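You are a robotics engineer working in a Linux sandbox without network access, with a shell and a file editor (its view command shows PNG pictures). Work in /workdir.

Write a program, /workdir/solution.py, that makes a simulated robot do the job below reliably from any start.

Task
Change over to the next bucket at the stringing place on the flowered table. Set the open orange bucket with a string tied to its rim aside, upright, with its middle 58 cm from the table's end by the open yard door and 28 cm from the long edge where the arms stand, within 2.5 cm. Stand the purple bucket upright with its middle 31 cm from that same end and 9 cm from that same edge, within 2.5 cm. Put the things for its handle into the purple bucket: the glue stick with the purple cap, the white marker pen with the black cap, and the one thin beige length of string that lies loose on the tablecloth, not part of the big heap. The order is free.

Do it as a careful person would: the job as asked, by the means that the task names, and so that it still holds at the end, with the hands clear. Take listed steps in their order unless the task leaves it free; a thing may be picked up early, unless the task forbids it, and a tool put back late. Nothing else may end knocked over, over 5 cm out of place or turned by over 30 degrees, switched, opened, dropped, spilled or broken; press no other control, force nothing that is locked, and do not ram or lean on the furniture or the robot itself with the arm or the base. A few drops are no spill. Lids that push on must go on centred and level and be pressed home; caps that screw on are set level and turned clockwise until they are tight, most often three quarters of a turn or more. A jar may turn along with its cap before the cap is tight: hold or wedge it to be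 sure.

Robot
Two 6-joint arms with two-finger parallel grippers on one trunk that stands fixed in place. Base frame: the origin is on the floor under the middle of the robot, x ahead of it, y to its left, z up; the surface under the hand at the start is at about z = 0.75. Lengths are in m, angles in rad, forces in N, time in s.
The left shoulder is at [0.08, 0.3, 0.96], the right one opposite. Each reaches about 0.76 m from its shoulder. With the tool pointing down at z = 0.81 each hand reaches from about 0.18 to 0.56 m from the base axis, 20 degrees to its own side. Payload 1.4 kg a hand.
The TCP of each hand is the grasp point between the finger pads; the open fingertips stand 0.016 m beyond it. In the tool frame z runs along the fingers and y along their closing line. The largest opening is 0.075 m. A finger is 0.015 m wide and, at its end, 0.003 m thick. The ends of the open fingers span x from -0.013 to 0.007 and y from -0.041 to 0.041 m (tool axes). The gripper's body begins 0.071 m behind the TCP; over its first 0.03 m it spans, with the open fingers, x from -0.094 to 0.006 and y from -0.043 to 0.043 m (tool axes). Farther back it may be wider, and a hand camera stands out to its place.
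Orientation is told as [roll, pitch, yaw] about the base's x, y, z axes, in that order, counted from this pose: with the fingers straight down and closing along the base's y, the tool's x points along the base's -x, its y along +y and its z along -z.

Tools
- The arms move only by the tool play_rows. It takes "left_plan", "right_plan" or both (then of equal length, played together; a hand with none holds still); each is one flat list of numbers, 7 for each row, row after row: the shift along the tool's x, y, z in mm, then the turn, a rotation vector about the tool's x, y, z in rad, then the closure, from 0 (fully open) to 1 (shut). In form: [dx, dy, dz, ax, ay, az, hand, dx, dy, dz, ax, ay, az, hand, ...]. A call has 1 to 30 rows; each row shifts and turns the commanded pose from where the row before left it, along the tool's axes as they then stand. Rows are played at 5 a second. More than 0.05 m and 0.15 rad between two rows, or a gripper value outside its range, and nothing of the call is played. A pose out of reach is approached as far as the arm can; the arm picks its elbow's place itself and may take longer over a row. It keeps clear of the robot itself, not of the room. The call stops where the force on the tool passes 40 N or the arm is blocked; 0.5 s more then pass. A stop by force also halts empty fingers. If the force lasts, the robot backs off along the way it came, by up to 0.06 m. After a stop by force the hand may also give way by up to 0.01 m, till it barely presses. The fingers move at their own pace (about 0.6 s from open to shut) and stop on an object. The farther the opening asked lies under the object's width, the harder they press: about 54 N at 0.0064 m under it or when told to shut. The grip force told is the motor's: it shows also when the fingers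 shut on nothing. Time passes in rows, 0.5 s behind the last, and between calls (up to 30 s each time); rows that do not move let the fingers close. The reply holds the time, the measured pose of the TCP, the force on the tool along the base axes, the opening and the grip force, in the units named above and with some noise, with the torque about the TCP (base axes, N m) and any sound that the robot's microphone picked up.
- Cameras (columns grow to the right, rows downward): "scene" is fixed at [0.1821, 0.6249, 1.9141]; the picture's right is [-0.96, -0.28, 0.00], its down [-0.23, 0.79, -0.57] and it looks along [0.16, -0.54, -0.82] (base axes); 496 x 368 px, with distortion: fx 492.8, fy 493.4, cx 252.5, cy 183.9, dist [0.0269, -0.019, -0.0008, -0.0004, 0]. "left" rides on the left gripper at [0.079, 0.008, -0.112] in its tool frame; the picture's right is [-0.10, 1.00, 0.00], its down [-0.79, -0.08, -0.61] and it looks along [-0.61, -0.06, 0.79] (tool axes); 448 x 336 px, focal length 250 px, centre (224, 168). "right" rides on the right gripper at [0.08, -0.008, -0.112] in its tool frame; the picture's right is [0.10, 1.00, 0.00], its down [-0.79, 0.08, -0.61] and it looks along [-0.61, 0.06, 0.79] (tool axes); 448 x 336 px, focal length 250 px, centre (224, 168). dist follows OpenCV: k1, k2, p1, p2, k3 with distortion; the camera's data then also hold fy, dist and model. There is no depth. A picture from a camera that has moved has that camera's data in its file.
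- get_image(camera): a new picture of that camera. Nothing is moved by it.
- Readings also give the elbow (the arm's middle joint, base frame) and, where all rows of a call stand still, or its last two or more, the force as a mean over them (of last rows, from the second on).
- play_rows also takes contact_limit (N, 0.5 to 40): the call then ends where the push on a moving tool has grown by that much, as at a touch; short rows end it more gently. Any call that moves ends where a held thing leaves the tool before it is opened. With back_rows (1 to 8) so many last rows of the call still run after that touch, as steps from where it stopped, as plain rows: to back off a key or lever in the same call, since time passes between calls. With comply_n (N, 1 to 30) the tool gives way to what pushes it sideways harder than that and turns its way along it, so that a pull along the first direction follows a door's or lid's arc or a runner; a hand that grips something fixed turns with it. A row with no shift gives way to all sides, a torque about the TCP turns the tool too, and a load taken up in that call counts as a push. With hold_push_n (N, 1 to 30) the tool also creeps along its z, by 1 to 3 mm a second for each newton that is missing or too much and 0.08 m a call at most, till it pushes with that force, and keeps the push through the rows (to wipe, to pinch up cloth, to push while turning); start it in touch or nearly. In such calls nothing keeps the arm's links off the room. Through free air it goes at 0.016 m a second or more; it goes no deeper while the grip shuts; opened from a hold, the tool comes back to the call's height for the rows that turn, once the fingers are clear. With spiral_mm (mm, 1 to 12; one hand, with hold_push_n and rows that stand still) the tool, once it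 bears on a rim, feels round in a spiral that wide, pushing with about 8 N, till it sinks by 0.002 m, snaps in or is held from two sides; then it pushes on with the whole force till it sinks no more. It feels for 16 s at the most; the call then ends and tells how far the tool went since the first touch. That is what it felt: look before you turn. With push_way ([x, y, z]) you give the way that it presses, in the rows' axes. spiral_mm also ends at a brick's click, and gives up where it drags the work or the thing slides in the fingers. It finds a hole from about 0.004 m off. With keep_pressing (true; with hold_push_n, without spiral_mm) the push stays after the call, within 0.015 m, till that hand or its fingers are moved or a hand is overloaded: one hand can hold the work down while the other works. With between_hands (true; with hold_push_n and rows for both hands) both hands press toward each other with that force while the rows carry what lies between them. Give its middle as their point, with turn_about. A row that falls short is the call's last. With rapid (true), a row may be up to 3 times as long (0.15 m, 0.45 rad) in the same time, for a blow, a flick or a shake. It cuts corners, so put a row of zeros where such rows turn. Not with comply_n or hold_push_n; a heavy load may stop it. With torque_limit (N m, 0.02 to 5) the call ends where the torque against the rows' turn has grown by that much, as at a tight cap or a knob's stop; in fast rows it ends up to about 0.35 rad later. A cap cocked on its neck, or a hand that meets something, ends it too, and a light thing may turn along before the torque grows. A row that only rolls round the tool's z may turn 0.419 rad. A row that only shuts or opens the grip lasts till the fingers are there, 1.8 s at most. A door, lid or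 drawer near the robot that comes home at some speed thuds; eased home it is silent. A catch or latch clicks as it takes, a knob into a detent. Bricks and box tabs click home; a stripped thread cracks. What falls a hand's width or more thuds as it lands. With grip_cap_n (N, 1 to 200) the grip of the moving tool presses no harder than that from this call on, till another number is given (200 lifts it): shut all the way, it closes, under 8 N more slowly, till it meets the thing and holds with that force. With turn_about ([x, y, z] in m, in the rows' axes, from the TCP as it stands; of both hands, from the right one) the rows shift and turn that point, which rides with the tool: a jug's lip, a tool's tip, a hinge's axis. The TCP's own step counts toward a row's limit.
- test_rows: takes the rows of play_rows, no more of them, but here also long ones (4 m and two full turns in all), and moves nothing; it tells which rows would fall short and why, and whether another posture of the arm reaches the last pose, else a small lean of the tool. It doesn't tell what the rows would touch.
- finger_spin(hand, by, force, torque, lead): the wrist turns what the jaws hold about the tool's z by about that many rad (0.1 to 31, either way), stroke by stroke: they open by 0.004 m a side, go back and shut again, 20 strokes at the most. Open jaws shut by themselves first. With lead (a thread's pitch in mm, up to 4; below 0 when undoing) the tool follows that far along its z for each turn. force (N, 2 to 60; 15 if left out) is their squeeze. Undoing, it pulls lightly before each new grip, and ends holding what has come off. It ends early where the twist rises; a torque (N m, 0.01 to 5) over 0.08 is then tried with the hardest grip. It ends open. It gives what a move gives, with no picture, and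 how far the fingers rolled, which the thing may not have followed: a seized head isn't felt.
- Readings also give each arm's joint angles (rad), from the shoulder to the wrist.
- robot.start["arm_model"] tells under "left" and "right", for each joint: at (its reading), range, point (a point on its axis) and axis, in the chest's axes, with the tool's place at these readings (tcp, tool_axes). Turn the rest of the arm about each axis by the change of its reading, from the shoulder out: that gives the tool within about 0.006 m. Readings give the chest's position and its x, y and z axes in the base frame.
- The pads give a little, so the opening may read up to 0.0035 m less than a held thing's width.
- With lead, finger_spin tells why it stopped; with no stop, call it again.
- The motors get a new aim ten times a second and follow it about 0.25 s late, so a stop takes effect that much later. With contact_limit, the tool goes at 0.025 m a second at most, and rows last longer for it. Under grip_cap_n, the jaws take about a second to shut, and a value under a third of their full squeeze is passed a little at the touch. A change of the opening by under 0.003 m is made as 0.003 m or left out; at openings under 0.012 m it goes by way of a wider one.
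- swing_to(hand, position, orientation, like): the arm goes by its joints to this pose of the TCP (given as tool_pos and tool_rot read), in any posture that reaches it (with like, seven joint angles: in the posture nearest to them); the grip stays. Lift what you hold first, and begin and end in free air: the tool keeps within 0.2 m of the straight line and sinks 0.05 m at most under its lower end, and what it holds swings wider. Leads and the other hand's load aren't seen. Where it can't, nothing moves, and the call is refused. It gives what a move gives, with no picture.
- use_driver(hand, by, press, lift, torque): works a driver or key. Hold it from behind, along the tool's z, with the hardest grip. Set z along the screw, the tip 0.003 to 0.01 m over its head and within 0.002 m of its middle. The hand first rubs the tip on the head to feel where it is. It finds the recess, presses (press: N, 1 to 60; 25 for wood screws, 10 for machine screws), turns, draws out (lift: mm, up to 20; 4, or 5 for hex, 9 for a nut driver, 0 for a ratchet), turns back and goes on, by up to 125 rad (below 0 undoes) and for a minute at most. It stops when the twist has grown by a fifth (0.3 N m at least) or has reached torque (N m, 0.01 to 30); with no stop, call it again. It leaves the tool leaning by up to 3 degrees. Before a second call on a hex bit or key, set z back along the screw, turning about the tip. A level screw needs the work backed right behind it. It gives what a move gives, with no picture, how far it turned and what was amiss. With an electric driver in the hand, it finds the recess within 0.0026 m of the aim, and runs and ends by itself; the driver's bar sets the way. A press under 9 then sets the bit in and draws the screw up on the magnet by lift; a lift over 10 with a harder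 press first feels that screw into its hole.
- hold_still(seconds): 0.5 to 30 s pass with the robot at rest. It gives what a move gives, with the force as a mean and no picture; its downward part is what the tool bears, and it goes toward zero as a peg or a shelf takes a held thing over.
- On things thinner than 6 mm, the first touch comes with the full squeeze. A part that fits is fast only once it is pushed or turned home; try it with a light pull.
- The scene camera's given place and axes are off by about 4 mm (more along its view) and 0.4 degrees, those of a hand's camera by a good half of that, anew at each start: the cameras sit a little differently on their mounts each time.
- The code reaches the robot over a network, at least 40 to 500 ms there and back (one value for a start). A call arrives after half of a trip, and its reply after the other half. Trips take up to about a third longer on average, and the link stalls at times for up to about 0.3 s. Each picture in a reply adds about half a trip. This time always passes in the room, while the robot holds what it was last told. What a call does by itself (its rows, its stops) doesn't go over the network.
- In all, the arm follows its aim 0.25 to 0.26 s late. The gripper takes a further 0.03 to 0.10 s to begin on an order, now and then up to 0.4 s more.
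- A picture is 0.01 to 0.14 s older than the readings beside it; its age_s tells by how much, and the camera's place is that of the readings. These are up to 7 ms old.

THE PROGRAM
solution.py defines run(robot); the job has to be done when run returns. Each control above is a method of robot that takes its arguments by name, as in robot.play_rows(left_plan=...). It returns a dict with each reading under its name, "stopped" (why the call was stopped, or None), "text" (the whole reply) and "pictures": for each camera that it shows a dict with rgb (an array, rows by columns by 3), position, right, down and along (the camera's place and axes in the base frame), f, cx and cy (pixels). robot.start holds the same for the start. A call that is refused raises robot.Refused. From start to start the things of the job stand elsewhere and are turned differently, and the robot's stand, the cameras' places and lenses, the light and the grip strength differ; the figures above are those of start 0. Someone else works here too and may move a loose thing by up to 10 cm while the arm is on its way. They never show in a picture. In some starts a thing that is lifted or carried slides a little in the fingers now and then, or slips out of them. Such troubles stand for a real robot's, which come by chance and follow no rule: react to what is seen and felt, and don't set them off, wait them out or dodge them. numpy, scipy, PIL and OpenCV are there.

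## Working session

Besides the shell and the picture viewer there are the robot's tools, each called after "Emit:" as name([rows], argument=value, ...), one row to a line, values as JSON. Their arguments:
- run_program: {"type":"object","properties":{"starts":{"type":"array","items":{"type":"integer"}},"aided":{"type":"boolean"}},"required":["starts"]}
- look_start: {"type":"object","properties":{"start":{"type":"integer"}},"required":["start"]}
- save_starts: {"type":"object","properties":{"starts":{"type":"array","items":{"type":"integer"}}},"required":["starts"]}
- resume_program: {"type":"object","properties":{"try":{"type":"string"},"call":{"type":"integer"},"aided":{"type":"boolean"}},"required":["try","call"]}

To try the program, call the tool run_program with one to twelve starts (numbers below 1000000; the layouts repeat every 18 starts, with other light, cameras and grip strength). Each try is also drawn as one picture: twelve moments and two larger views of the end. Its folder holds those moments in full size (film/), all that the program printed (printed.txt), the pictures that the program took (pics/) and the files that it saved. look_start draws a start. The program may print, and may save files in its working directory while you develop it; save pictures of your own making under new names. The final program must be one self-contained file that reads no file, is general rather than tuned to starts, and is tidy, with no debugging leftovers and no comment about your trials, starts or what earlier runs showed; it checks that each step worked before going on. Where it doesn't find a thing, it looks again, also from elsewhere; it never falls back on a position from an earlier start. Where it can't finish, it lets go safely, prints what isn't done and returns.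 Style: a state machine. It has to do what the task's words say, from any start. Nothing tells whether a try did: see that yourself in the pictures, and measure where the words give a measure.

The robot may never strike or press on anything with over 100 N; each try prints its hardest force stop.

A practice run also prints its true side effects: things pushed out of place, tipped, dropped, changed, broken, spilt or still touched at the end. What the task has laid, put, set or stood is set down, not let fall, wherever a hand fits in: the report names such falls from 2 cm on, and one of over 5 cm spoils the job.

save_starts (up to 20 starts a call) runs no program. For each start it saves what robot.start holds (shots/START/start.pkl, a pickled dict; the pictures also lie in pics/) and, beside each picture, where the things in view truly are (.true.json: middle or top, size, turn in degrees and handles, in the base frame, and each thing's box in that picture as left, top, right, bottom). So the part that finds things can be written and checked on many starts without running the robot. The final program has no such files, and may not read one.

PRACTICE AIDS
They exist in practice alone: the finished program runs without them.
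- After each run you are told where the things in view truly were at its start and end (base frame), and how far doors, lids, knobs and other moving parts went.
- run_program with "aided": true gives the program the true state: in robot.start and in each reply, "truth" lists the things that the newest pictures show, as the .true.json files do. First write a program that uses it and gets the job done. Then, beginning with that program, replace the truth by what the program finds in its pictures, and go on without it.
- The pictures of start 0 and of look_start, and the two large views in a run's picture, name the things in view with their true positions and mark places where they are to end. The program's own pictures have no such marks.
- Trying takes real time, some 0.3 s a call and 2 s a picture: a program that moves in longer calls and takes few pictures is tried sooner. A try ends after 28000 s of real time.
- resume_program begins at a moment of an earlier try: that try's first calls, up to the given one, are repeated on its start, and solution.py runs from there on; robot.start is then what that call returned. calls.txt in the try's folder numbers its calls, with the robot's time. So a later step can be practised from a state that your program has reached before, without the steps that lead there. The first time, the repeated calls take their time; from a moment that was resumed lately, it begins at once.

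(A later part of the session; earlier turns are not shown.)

View /workdir/tmp/m0.png

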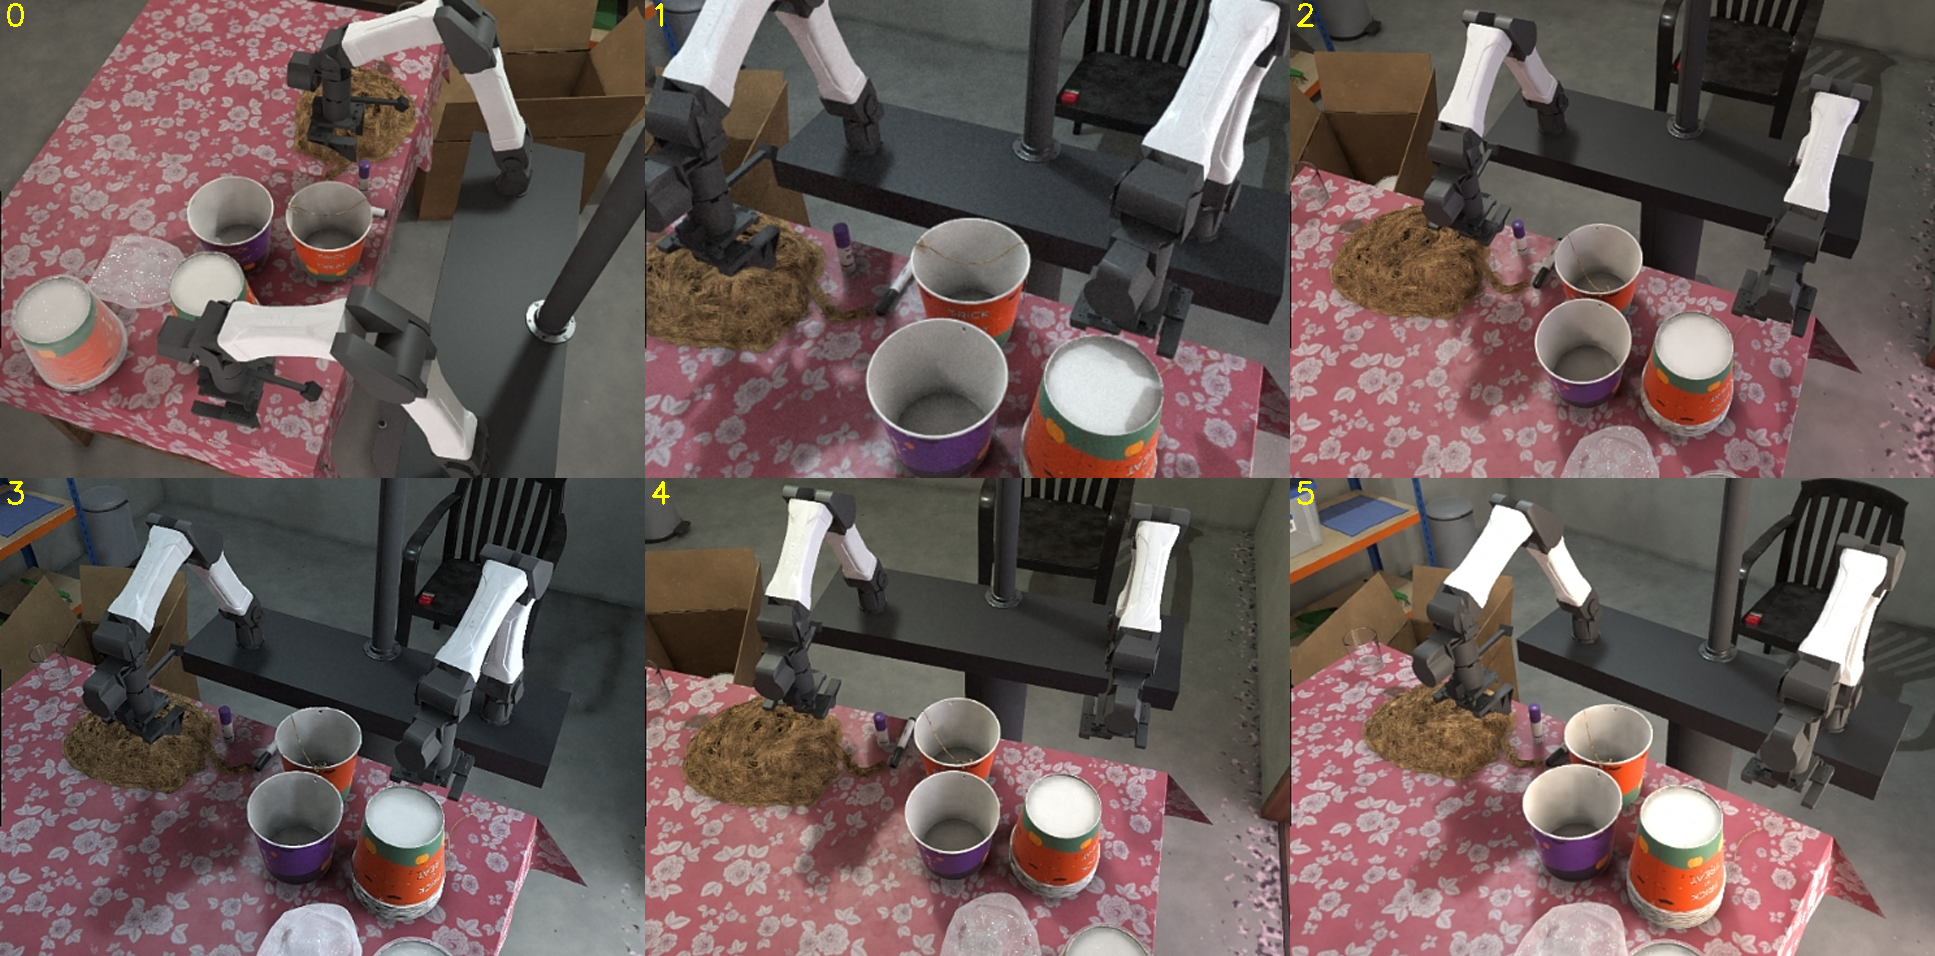

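View /workdir/tmp/m1.png

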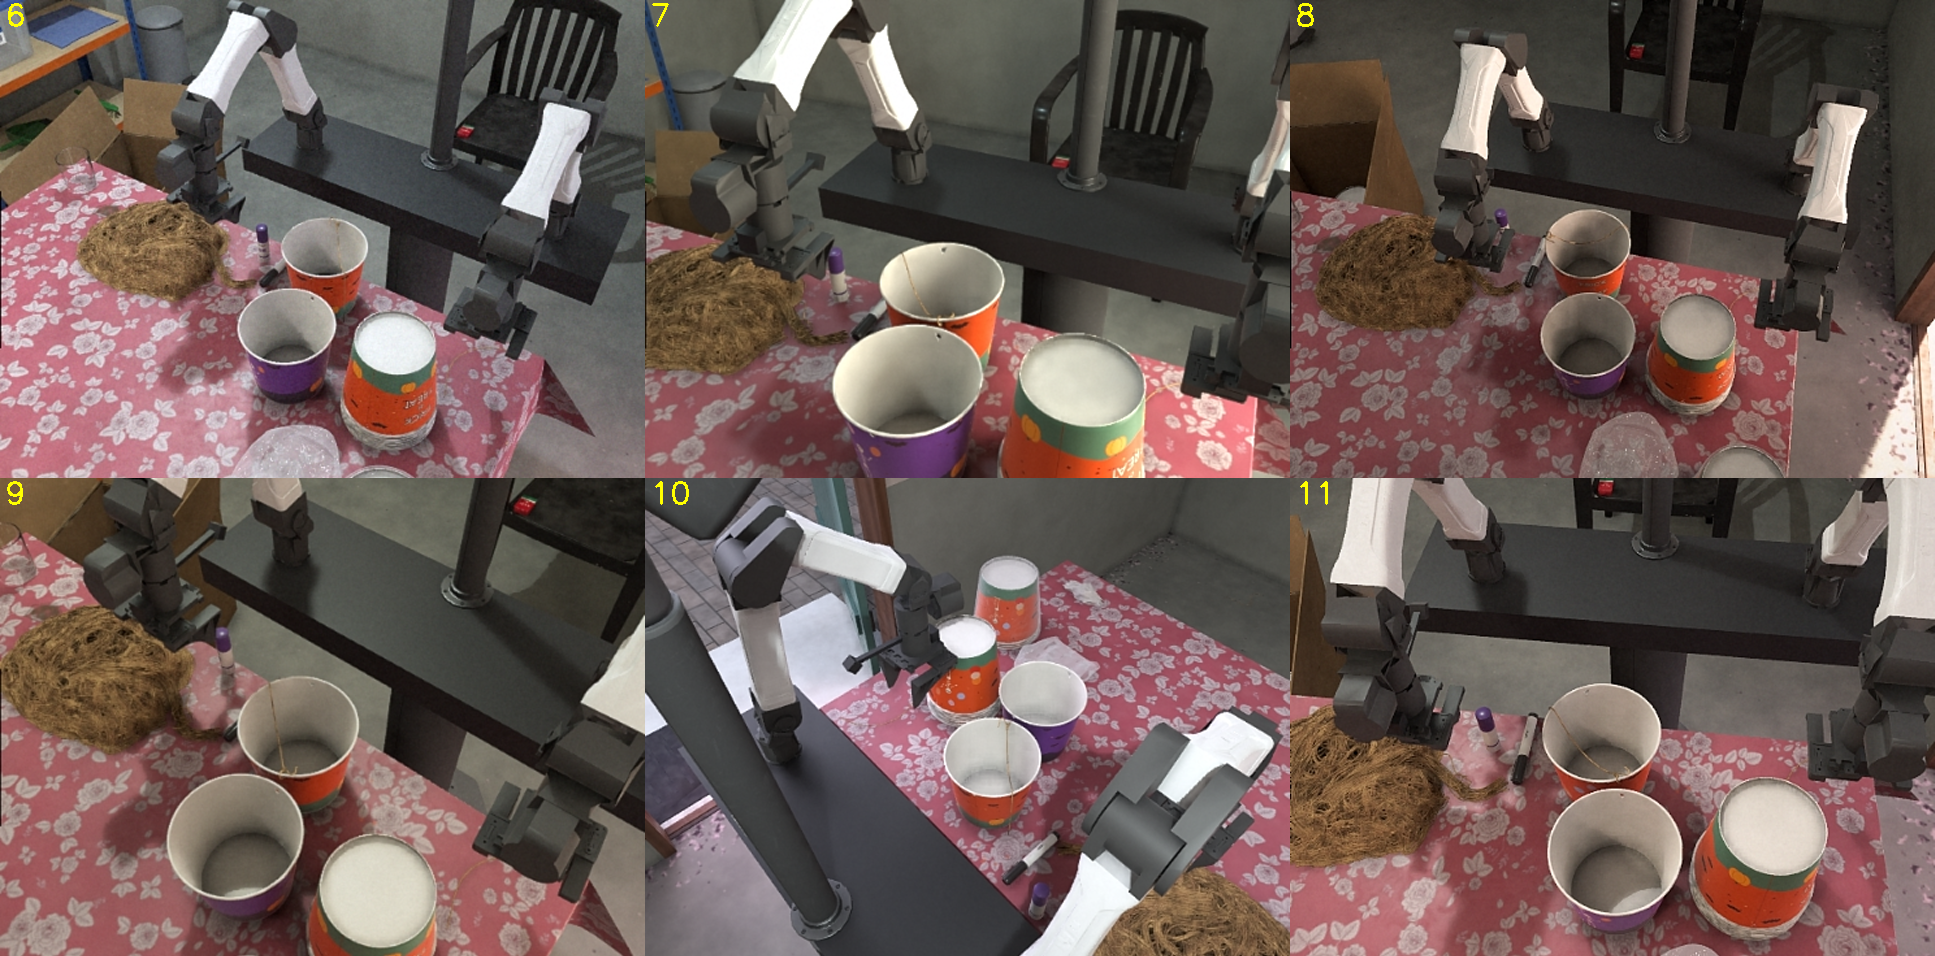

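View /workdir/tmp/m2.png

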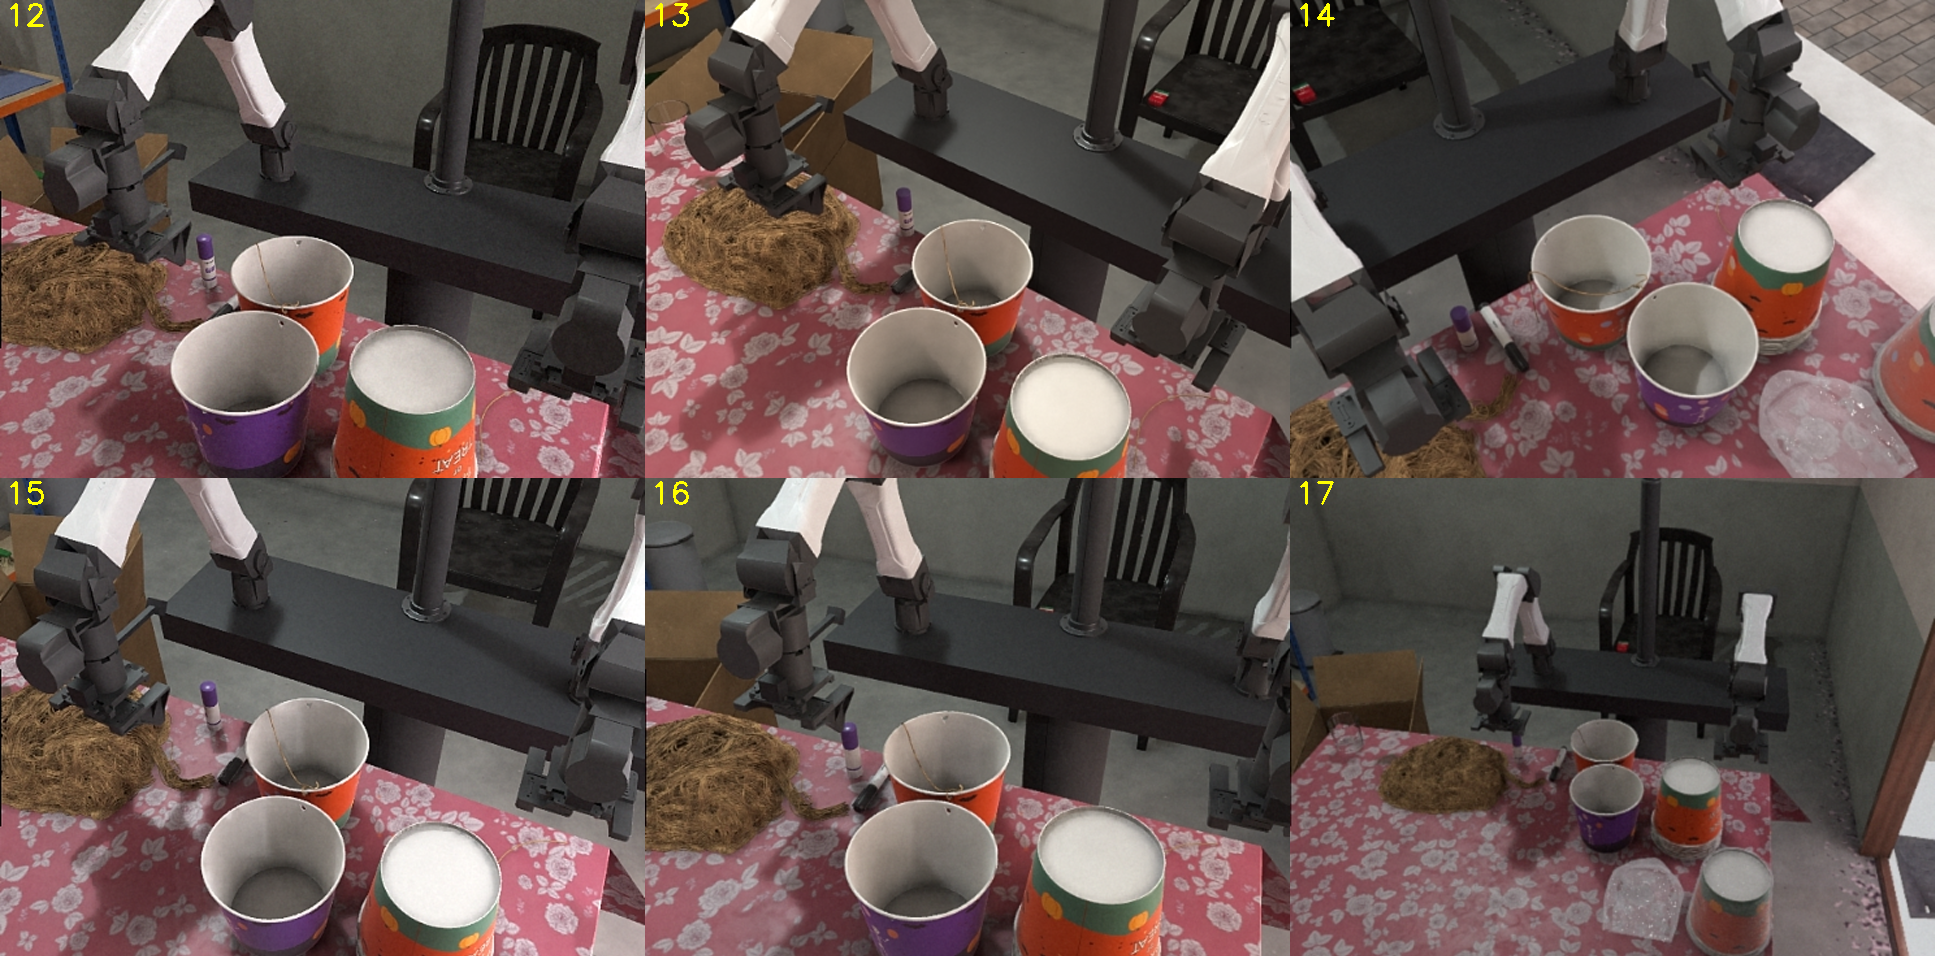

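Emit:
look_start(start=10)

```text
clock: 0.0
left_tool_pos: [0.2993, 0.2441, 0.8853]
left_tool_rot: [-0.007, -0.002, 0.0]
left_force: [-0.2, 0.5, 0.5]
left_moment: [0.01, -0.01, 0.02]
left_finger_gap: 0.075
left_finger_force: 0.0
left_joint angles: [0.19, 0.131, 0.0, 2.07, 0.935, 1.564, 0.19]
left_elbow: [0.114, 0.29, 1.2218]
right_tool_pos: [0.3973, -0.2979, 0.8844]
right_tool_rot: [0.005, -0.002, 0.009]
right_force: [-1.7, -0.3, 0.0]
right_moment: [0.03, 0.01, 0.0]
right_finger_gap: 0.075
right_finger_force: 0.1
right_joint angles: [0.003, 0.468, 0.0, 1.628, 1.045, 1.566, -0.005]
right_elbow: [0.199, -0.299, 1.196]
chest position: [-0.0001, 0.0001, 0.96]
chest axes: [[1.0, 0.0, 0.0], [0.0, 1.0, 0.0], [0.0, 0.0, 1.0]]
pictures: runs/002_start10/pics/000_scene.png, runs/002_start10/pics/000_right.png, runs/002_start10/pics/000_left.png
```

```bash
cd /workdir; cat > tmp/util.py <<'E'
import pickle, numpy as np, cv2, json
def load(i): return pickle.load(open(f'/workdir/shots/{i}/start.pkl','rb'))
def truth(i):
    out={}
    for c in ['scene','left','right']:
        for th in json.load(open(f'/workdir/shots/{i}/pics/000_{c}.true.json'))['things']:
            out.setdefault(th['name'],th)
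    return out
def project(p,P):
    P=np.asarray(P,float); d=P-np.asarray(p['position'])
    z=d@np.asarray(p['along']); x=d@np.asarray(p['right'])/z; y=d@np.asarray(p['down'])/z
    if 'dist' in p:
        k1,k2,p1,p2,k3=p['dist'][:5]; r2=x*x+y*y; s=1+k1*r2+k2*r2*r2+k3*r2**3
        x,y=x*s+2*p1*x*y+p2*(r2+2*x*x), y*s+p1*(r2+2*y*y)+2*p2*x*y
    return np.stack([p['cx']+p['f']*x,p['cy']+p.get('fy',p['f'])*y],-1),z
def top(p,z=0.75,xr=(0.1,1.1),yr=(-0.7,0.6),res=0.002):
    xs=np.arange(xr[1],xr[0],-res); ys=np.arange(yr[1],yr[0],-res)
    X,Y=np.meshgrid(xs,ys,indexing='ij')
    uv,d=project(p,np.stack([X,Y,np.full_like(X,z)],-1))
    uv[d<0.02]=-10
    return cv2.remap(p['rgb'],uv[...,0].astype('f4'),uv[...,1].astype('f4'),cv2.INTER_CUBIC)
E
cat > tmp/tops.py <<'E'
import sys; sys.path.insert(0,'tmp')
from util import *
ims=[]
for i in [0,4,8,10,14,17]:
    s=load(i); p=s['pictures']['scene']; print(i,p.get('model'),p.get('dist'))
    im=top(p)[:,:,::-1].copy()
    pb=truth(i)['paper bucket']['centre']
    ex=pb[0]-0.29; ey=pb[1]+0.39
    cv2.line(im,(0,int((1.1-ex)/.002)),(650,int((1.1-ex)/.002)),(0,255,0),1)
    cv2.line(im,(int((0.6-ey)/.002),0),(int((0.6-ey)/.002),500),(0,255,0),1)
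    ims.append(im)
cv2.imwrite('tmp/tops.png',np.vstack([np.hstack(ims[:3]),np.hstack(ims[3:])]))
for i in range(18):
    p=load(i)['pictures']; print(i,{k:v for k,v in p['scene'].items() if k in('model','dist','f','fy','cx','cy')},p['scene']['rgb'].shape,p['left']['f'],p['left']['rgb'].shape,'dist' in p['left'])
E
python3 tmp/tops.py
```

```text
0 radial [ 0.0269 -0.019  -0.0008 -0.0004  0.    ]
4 radial [ 0.0269 -0.019  -0.0008 -0.0004  0.    ]
8 radial [ 0.0269 -0.019  -0.0008 -0.0004  0.    ]
10 radial [ 0.0269 -0.019  -0.0008 -0.0004  0.    ]
14 radial [ 0.0269 -0.019  -0.0008 -0.0004  0.    ]
17 radial [ 0.0269 -0.019  -0.0008 -0.0004  0.    ]
0 {'f': 492.8, 'cx': 252.5, 'cy': 183.9, 'fy': 493.4, 'dist': array([ 0.0269, -0.019 , -0.0008, -0.0004,  0.    ]), 'model': 'radial'} (368, 496, 3) 249.8 (336, 448, 3) False
1 {'f': 492.8, 'cx': 252.5, 'cy': 183.9, 'fy': 493.4, 'dist': array([ 0.0269, -0.019 , -0.0008, -0.0004,  0.    ]), 'model': 'radial'} (368, 496, 3) 249.8 (336, 448, 3) False
2 {'f': 492.8, 'cx': 252.5, 'cy': 183.9, 'fy': 493.4, 'dist': array([ 0.0269, -0.019 , -0.0008, -0.0004,  0.    ]), 'model': 'radial'} (368, 496, 3) 249.8 (336, 448, 3) False
3 {'f': 492.8, 'cx': 252.5, 'cy': 183.9, 'fy': 493.4, 'dist': array([ 0.0269, -0.019 , -0.0008, -0.0004,  0.    ]), 'model': 'radial'} (368, 496, 3) 249.8 (336, 448, 3) False
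4 {'f': 492.8, 'cx': 252.5, 'cy': 183.9, 'fy': 493.4, 'dist': array([ 0.0269, -0.019 , -0.0008, -0.0004,  0.    ]), 'model': 'radial'} (368, 496, 3) 249.8 (336, 448, 3) False
5 {'f': 492.8, 'cx': 252.5, 'cy': 183.9, 'fy': 493.4, 'dist': array([ 0.0269, -0.019 , -0.0008, -0.0004,  0.    ]), 'model': 'radial'} (368, 496, 3) 249.8 (336, 448, 3) False
6 {'f': 492.8, 'cx': 252.5, 'cy': 183.9, 'fy': 493.4, 'dist': array([ 0.0269, -0.019 , -0.0008, -0.0004,  0.    ]), 'model': 'radial'} (368, 496, 3) 249.8 (336, 448, 3) False
7 {'f': 492.8, 'cx': 252.5, 'cy': 183.9, 'fy': 493.4, 'dist': array([ 0.0269, -0.019 , -0.0008, -0.0004,  0.    ]), 'model': 'radial'} (368, 496, 3) 249.8 (336, 448, 3) False
8 {'f': 492.8, 'cx': 252.5, 'cy': 183.9, 'fy': 493.4, 'dist': array([ 0.0269, -0.019 , -0.0008, -0.0004,  0.    ]), 'model': 'radial'} (368, 496, 3) 249.8 (336, 448, 3) False
9 {'f': 492.8, 'cx': 252.5, 'cy': 183.9, 'fy': 493.4, 'dist': array([ 0.0269, -0.019 , -0.0008, -0.0004,  0.    ]), 'model': 'radial'} (368, 496, 3) 249.8 (336, 448, 3) False
10 {'f': 400.8, 'cx': 252.5, 'cy': 183.9, 'fy': 401.3, 'dist': array([ 0.0269, -0.019 , -0.0008, -0.0004,  0.    ]), 'model': 'radial'} (368, 496, 3) 249.8 (336, 448, 3) False
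11 {'f': 476.0, 'cx': 252.5, 'cy': 183.9, 'fy': 476.6, 'dist': array([ 0.0269, -0.019 , -0.0008, -0.0004,  0.    ]), 'model': 'radial'} (368, 496, 3) 249.8 (336, 448, 3) False
12 {'f': 492.8, 'cx': 252.5, 'cy': 183.9, 'fy': 493.4, 'dist': array([ 0.0269, -0.019 , -0.0008, -0.0004,  0.    ]), 'model': 'radial'} (368, 496, 3) 249.8 (336, 448, 3) False
13 {'f': 492.8, 'cx': 252.5, 'cy': 183.9, 'fy': 493.4, 'dist': array([ 0.0269, -0.019 , -0.0008, -0.0004,  0.    ]), 'model': 'radial'} (368, 496, 3) 249.8 (336, 448, 3) False
14 {'f': 492.8, 'cx': 252.5, 'cy': 183.9, 'fy': 493.4, 'dist': array([ 0.0269, -0.019 , -0.0008, -0.0004,  0.    ]), 'model': 'radial'} (368, 496, 3) 249.8 (336, 448, 3) False
15 {'f': 492.8, 'cx': 252.5, 'cy': 183.9, 'fy': 493.4, 'dist': array([ 0.0269, -0.019 , -0.0008, -0.0004,  0.    ]), 'model': 'radial'} (368, 496, 3) 249.8 (336, 448, 3) False
16 {'f': 492.8, 'cx': 252.5, 'cy': 183.9, 'fy': 493.4, 'dist': array([ 0.0269, -0.019 , -0.0008, -0.0004,  0.    ]), 'model': 'radial'} (368, 496, 3) 249.8 (336, 448, 3) False
17 {'f': 492.8, 'cx': 252.5, 'cy': 183.9, 'fy': 493.4, 'dist': array([ 0.0269, -0.019 , -0.0008, -0.0004,  0.    ]), 'model': 'radial'} (368, 496, 3) 249.8 (336, 448, 3) False
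```

View /workdir/tmp/tops.png

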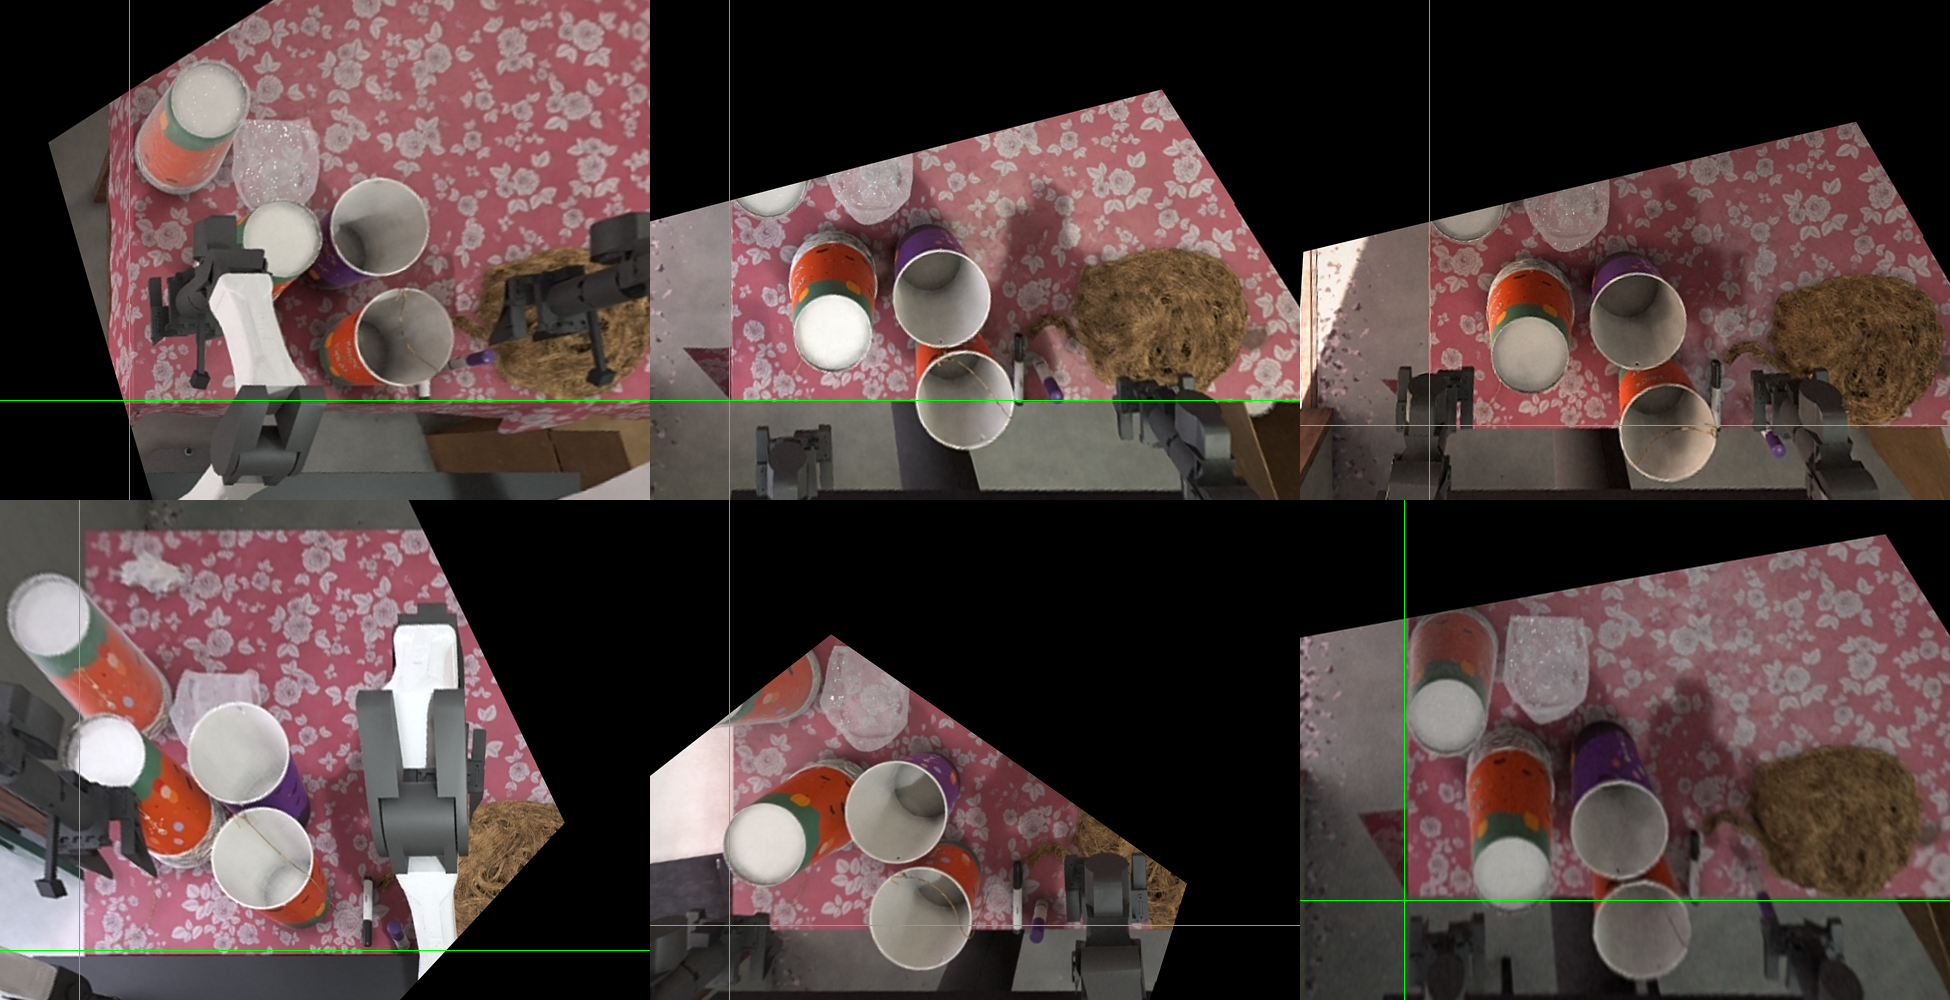

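View /workdir/runs/002_start10/pics/000_scene.png

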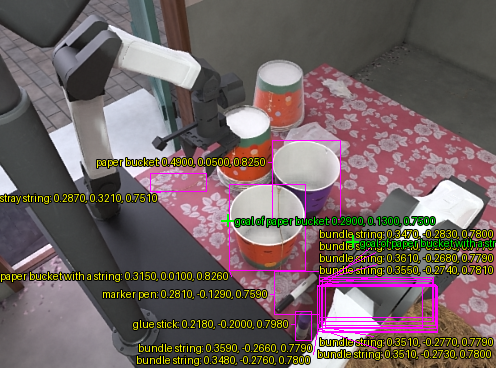

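```bash
cd /workdir; cat > tmp/hands.py <<'E'
import sys; sys.path.insert(0,'tmp')
from util import *
for c in ['left','right']:
    ims=[]
    for i in [0,1,2,4,7,8,9,10,13,14,16,17]:
        im=load(i)['pictures'][c]['rgb'][:,:,::-1].copy()
        cv2.putText(im,str(i),(5,25),0,1,(0,255,255),2); ims.append(im)
    cv2.imwrite(f'tmp/h_{c}.png',np.vstack([np.hstack(ims[k:k+4]) for k in (0,4,8)]))
E
python3 tmp/hands.py
```

```text
(no output)
```

View /workdir/tmp/h_left.png

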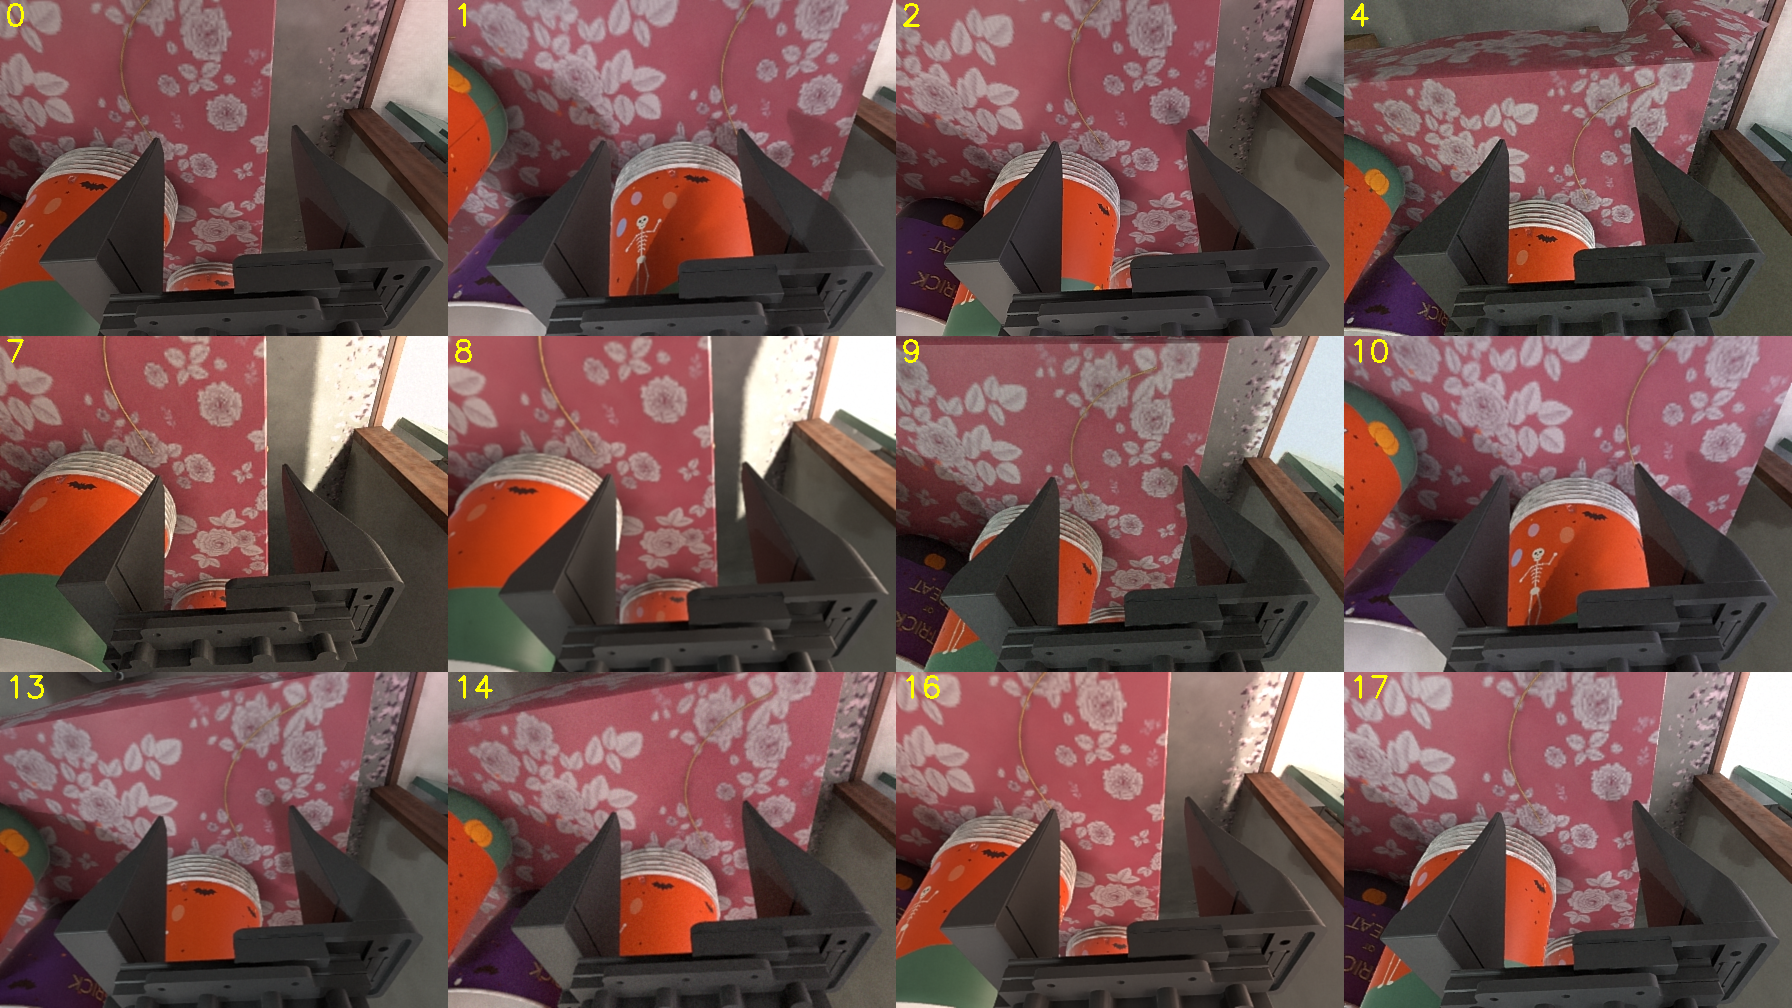

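View /workdir/tmp/h_right.png

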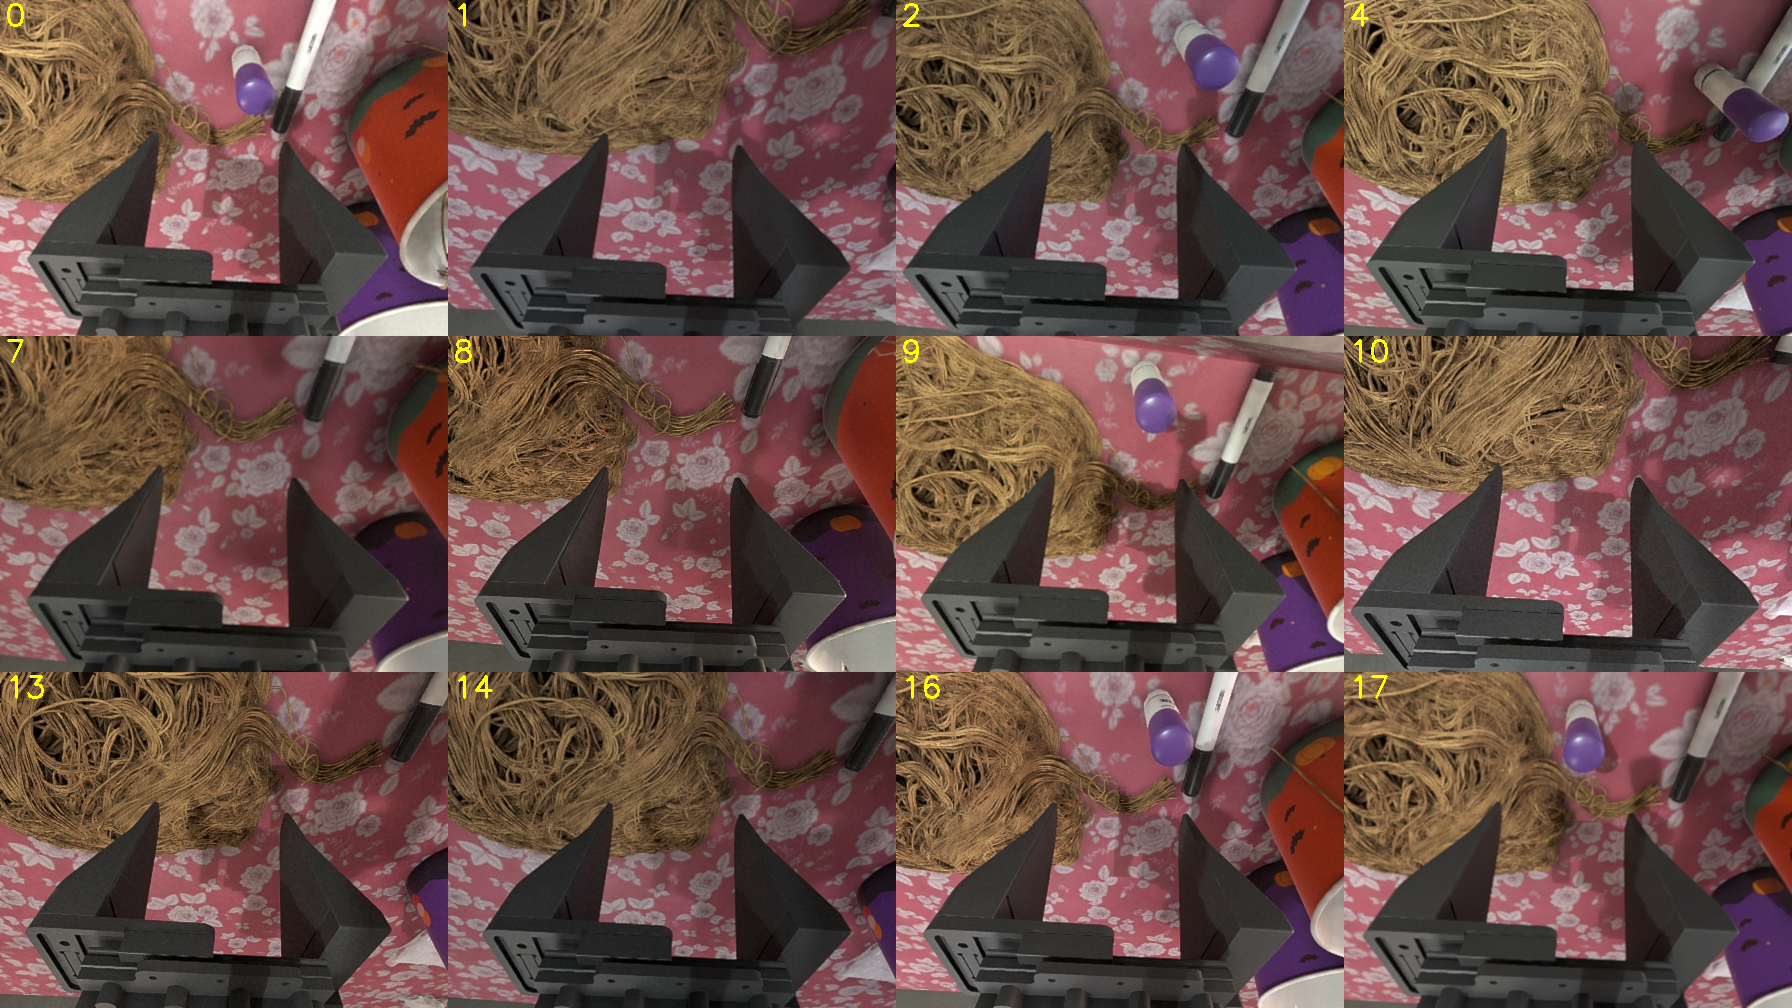

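```bash
cd /workdir; cat > solution.py <<'E'
import numpy as np, pickle, time, os, sys
def run(robot):
    print(os.getcwd(), sys.version, [a for a in dir(robot) if not a.startswith('_')])
    log=[]
    def show(tag,r):
        log.append((tag,r)); print('==',tag, list(r['pictures'].keys()), [k for k in r if k not in robot.start]); print(r['text'])
    r=robot.play_rows(left_plan=[0,0,-30,0,0,0,0]*4,right_plan=[0,0,-30,0,0,0,0]*4); show('up',r)
    r=robot.play_rows(left_plan=[0,0,0,0,0,0,0]*2); show('zero',r)
    r=robot.play_rows(left_plan=[0,0,0,0,0,0,0]*2); show('zero',r)
    r=robot.get_image(camera='scene'); show('img',r)
    r=robot.get_image(camera='left'); show('img',r)
    r=robot.test_rows(right_plan=[-200,300,0,0,0,0,0]); show('test',r)
    r=robot.play_rows(right_plan=[0,0,0,0,0,0.3,0]*5); show('roll',r)
    r=robot.play_rows(right_plan=[0,0,0,0,0,0,1]); show('shut',r)
    r=robot.hold_still(seconds=0.5); show('still',r)
    r=robot.swing_to(hand='right',position=[0.35,-0.2,1.02],orientation=[0,0,0]); show('swing',r)
    r=robot.get_image(camera='right'); show('img',r)
    pickle.dump(log,open('log.pkl','wb'))
E
```

```text
(no output)
```

Emit:
run_program(starts=[7], aided=true)

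```text
start 7: the program ran to its end; ended at 9 s after 11 calls; force stops 0; side effects: none; picture: runs/003_start7/film.png
truly, at the start (base frame, m): paper bucket with a string middle [0.365, -0.09, 0.826], turned -66.0 degrees; work table top [0.55, -0.29, 0.75], turned -90.0 degrees; paper bucket middle [0.54, -0.05, 0.825], turned -90.0 degrees; glue stick middle [0.307, -0.308, 0.798], turned -134.0 degrees; marker pen middle [0.32, -0.23, 0.759], turned 0.0 degrees; stray string middle [0.337, 0.221, 0.751]; bundle string middle [0.409, -0.366, 0.779]; bundle string middle [0.411, -0.368, 0.779]; bundle string middle [0.414, -0.366, 0.777]; bundle string middle [0.401, -0.373, 0.78]; bundle string middle [0.41, -0.367, 0.777]; bundle string middle [0.409, -0.371, 0.779]; bundle string middle [0.405, -0.374, 0.781]; bundle string middle [0.404, -0.372, 0.779]; bundle string middle [0.398, -0.376, 0.78]; bundle string middle [0.405, -0.371, 0.777]
truly, at the end (base frame, m): paper bucket with a string middle [0.365, -0.09, 0.826], turned -66.0 degrees; work table top [0.55, -0.29, 0.75], turned -90.0 degrees; paper bucket middle [0.54, -0.05, 0.825], turned -90.0 degrees; glue stick middle [0.307, -0.308, 0.798], turned -134.0 degrees; marker pen middle [0.32, -0.23, 0.759], turned 0.0 degrees; stray string middle [0.337, 0.221, 0.751]; handle string middle [0.358, -0.142, 0.853]; paper bucket middle [0.505, 0.138, 0.865], turned -90.0 degrees; paper bucket middle [0.505, 0.138, 0.857], turned -150.0 degrees; paper bucket middle [0.506, 0.138, 0.849], turned -75.0 degrees; paper bucket middle [0.505, 0.138, 0.84], turned 15.0 degrees; paper bucket middle [0.506, 0.138, 0.832], turned -120.0 degrees; paper bucket middle [0.506, 0.139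, 0.824], turned -45.0 degrees; string offcut middle [0.411, -0.307, 0.757]; string offcut middle [0.393, -0.326, 0.755]; bundle string middle [0.409, -0.366, 0.779]
right_mean force', "right joints allow a turn about the tool's z of"]
clock: 6.4
left_tool_pos: [0.3959, 0.2983, 1.0057]
left_tool_rot: [0.005, -0.002, -0.014]
left_force: [-3.0, -0.6, -2.8]
left_mean force: [-3.08, 0.44, -2.2]
left_moment: [-0.02, -0.04, 0.0]
left_finger_gap: 0.075
left_finger_force: 0.1
left_joint angles: [0.009, 0.435, 0.0, 1.19, 1.515, 1.576, -0.005]
left_elbow: [0.1909, 0.2989, 1.1991]
right_tool_pos: [0.3977, -0.3016, 1.0022]
right_tool_rot: [-0.005, -0.007, -1.496]
right_force: [1.7, 0.9, 0.9]
right_mean force: [3.48, 0.18, 0.97]
right_moment: [-0.02, 0.05, 0.02]
right_finger_gap: 0.0
right_finger_force: 43.2
right_joint angles: [-0.129, 0.286, 0.0, 1.408, 1.45, 1.578, 1.367]
right_elbow: [0.1539, -0.3118, 1.213]
right joints allow a turn about the tool's z of: [0.524, -3.665]
chest position: [0.0, -0.0001, 0.9602]
chest axes: [[1.0, 0.0, 0.0], [0.0, 1.0, 0.0], [0.0, 0.0, 1.0]]
== still [] ['left_mean force', 'right_mean force']
clock: 7.5
left_tool_pos: [0.3959, 0.2983, 1.0057]
left_tool_rot: [0.005, -0.002, -0.014]
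left_force: [-3.5, 0.0, -1.0]
left_mean force: [-3.29, 0.03, -2.16]
left_moment: [0.03, -0.06, -0.02]
left_finger_gap: 0.075
left_finger_force: 0.1
left_joint angles: [0.009, 0.435, 0.0, 1.19, 1.515, 1.576, -0.005]
left_elbow: [0.1909, 0.2989, 1.1991]
right_tool_pos: [0.3977, -0.3016, 1.0022]
right_tool_rot: [-0.005, -0.007, -1.496]
right_force: [2.2, 0.1, 0.3]
right_mean force: [2.61, 0.23, 0.27]
right_moment: [-0.06, 0.04, 0.03]
right_finger_gap: 0.0
right_finger_force: 42.8
right_joint angles: [-0.129, 0.286, 0.0, 1.408, 1.45, 1.578, 1.367]
right_elbow: [0.1539, -0.3118, 1.213]
chest position: [0.0, -0.0001, 0.9602]
chest axes: [[1.0, 0.0, 0.0], [0.0, 1.0, 0.0], [0.0, 0.0, 1.0]]
== swing [] []
clock: 8.6
left_tool_pos: [0.3959, 0.2985, 1.0057]
left_tool_rot: [0.005, -0.002, -0.014]
left_force: [-1.5, 1.1, -1.8]
left_moment: [-0.01, -0.01, -0.01]
left_finger_gap: 0.075
left_finger_force: 0.1
left_joint angles: [0.009, 0.435, 0.0, 1.19, 1.515, 1.576, -0.005]
left_elbow: [0.1909, 0.2989, 1.1991]
right_tool_pos: [0.3497, -0.2004, 1.0208]
right_tool_rot: [0.0, -0.012, -0.007]
right_force: [-3.8, -1.8, -1.3]
right_moment: [0.03, -0.01, -0.03]
right_finger_gap: 0.0
right_finger_force: 42.7
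right_joint angles: [0.29, 0.3, 0.0, 1.314, 1.517, 1.574, 0.298]
right_elbow: [0.1537, -0.272, 1.212]
chest position: [0.0, -0.0001, 0.9602]
chest axes: [[1.0, 0.0, 0.0], [0.0, 1.0, 0.0], [0.0, 0.0, 1.0]]
== img ['right'] ['taken']
taken
```

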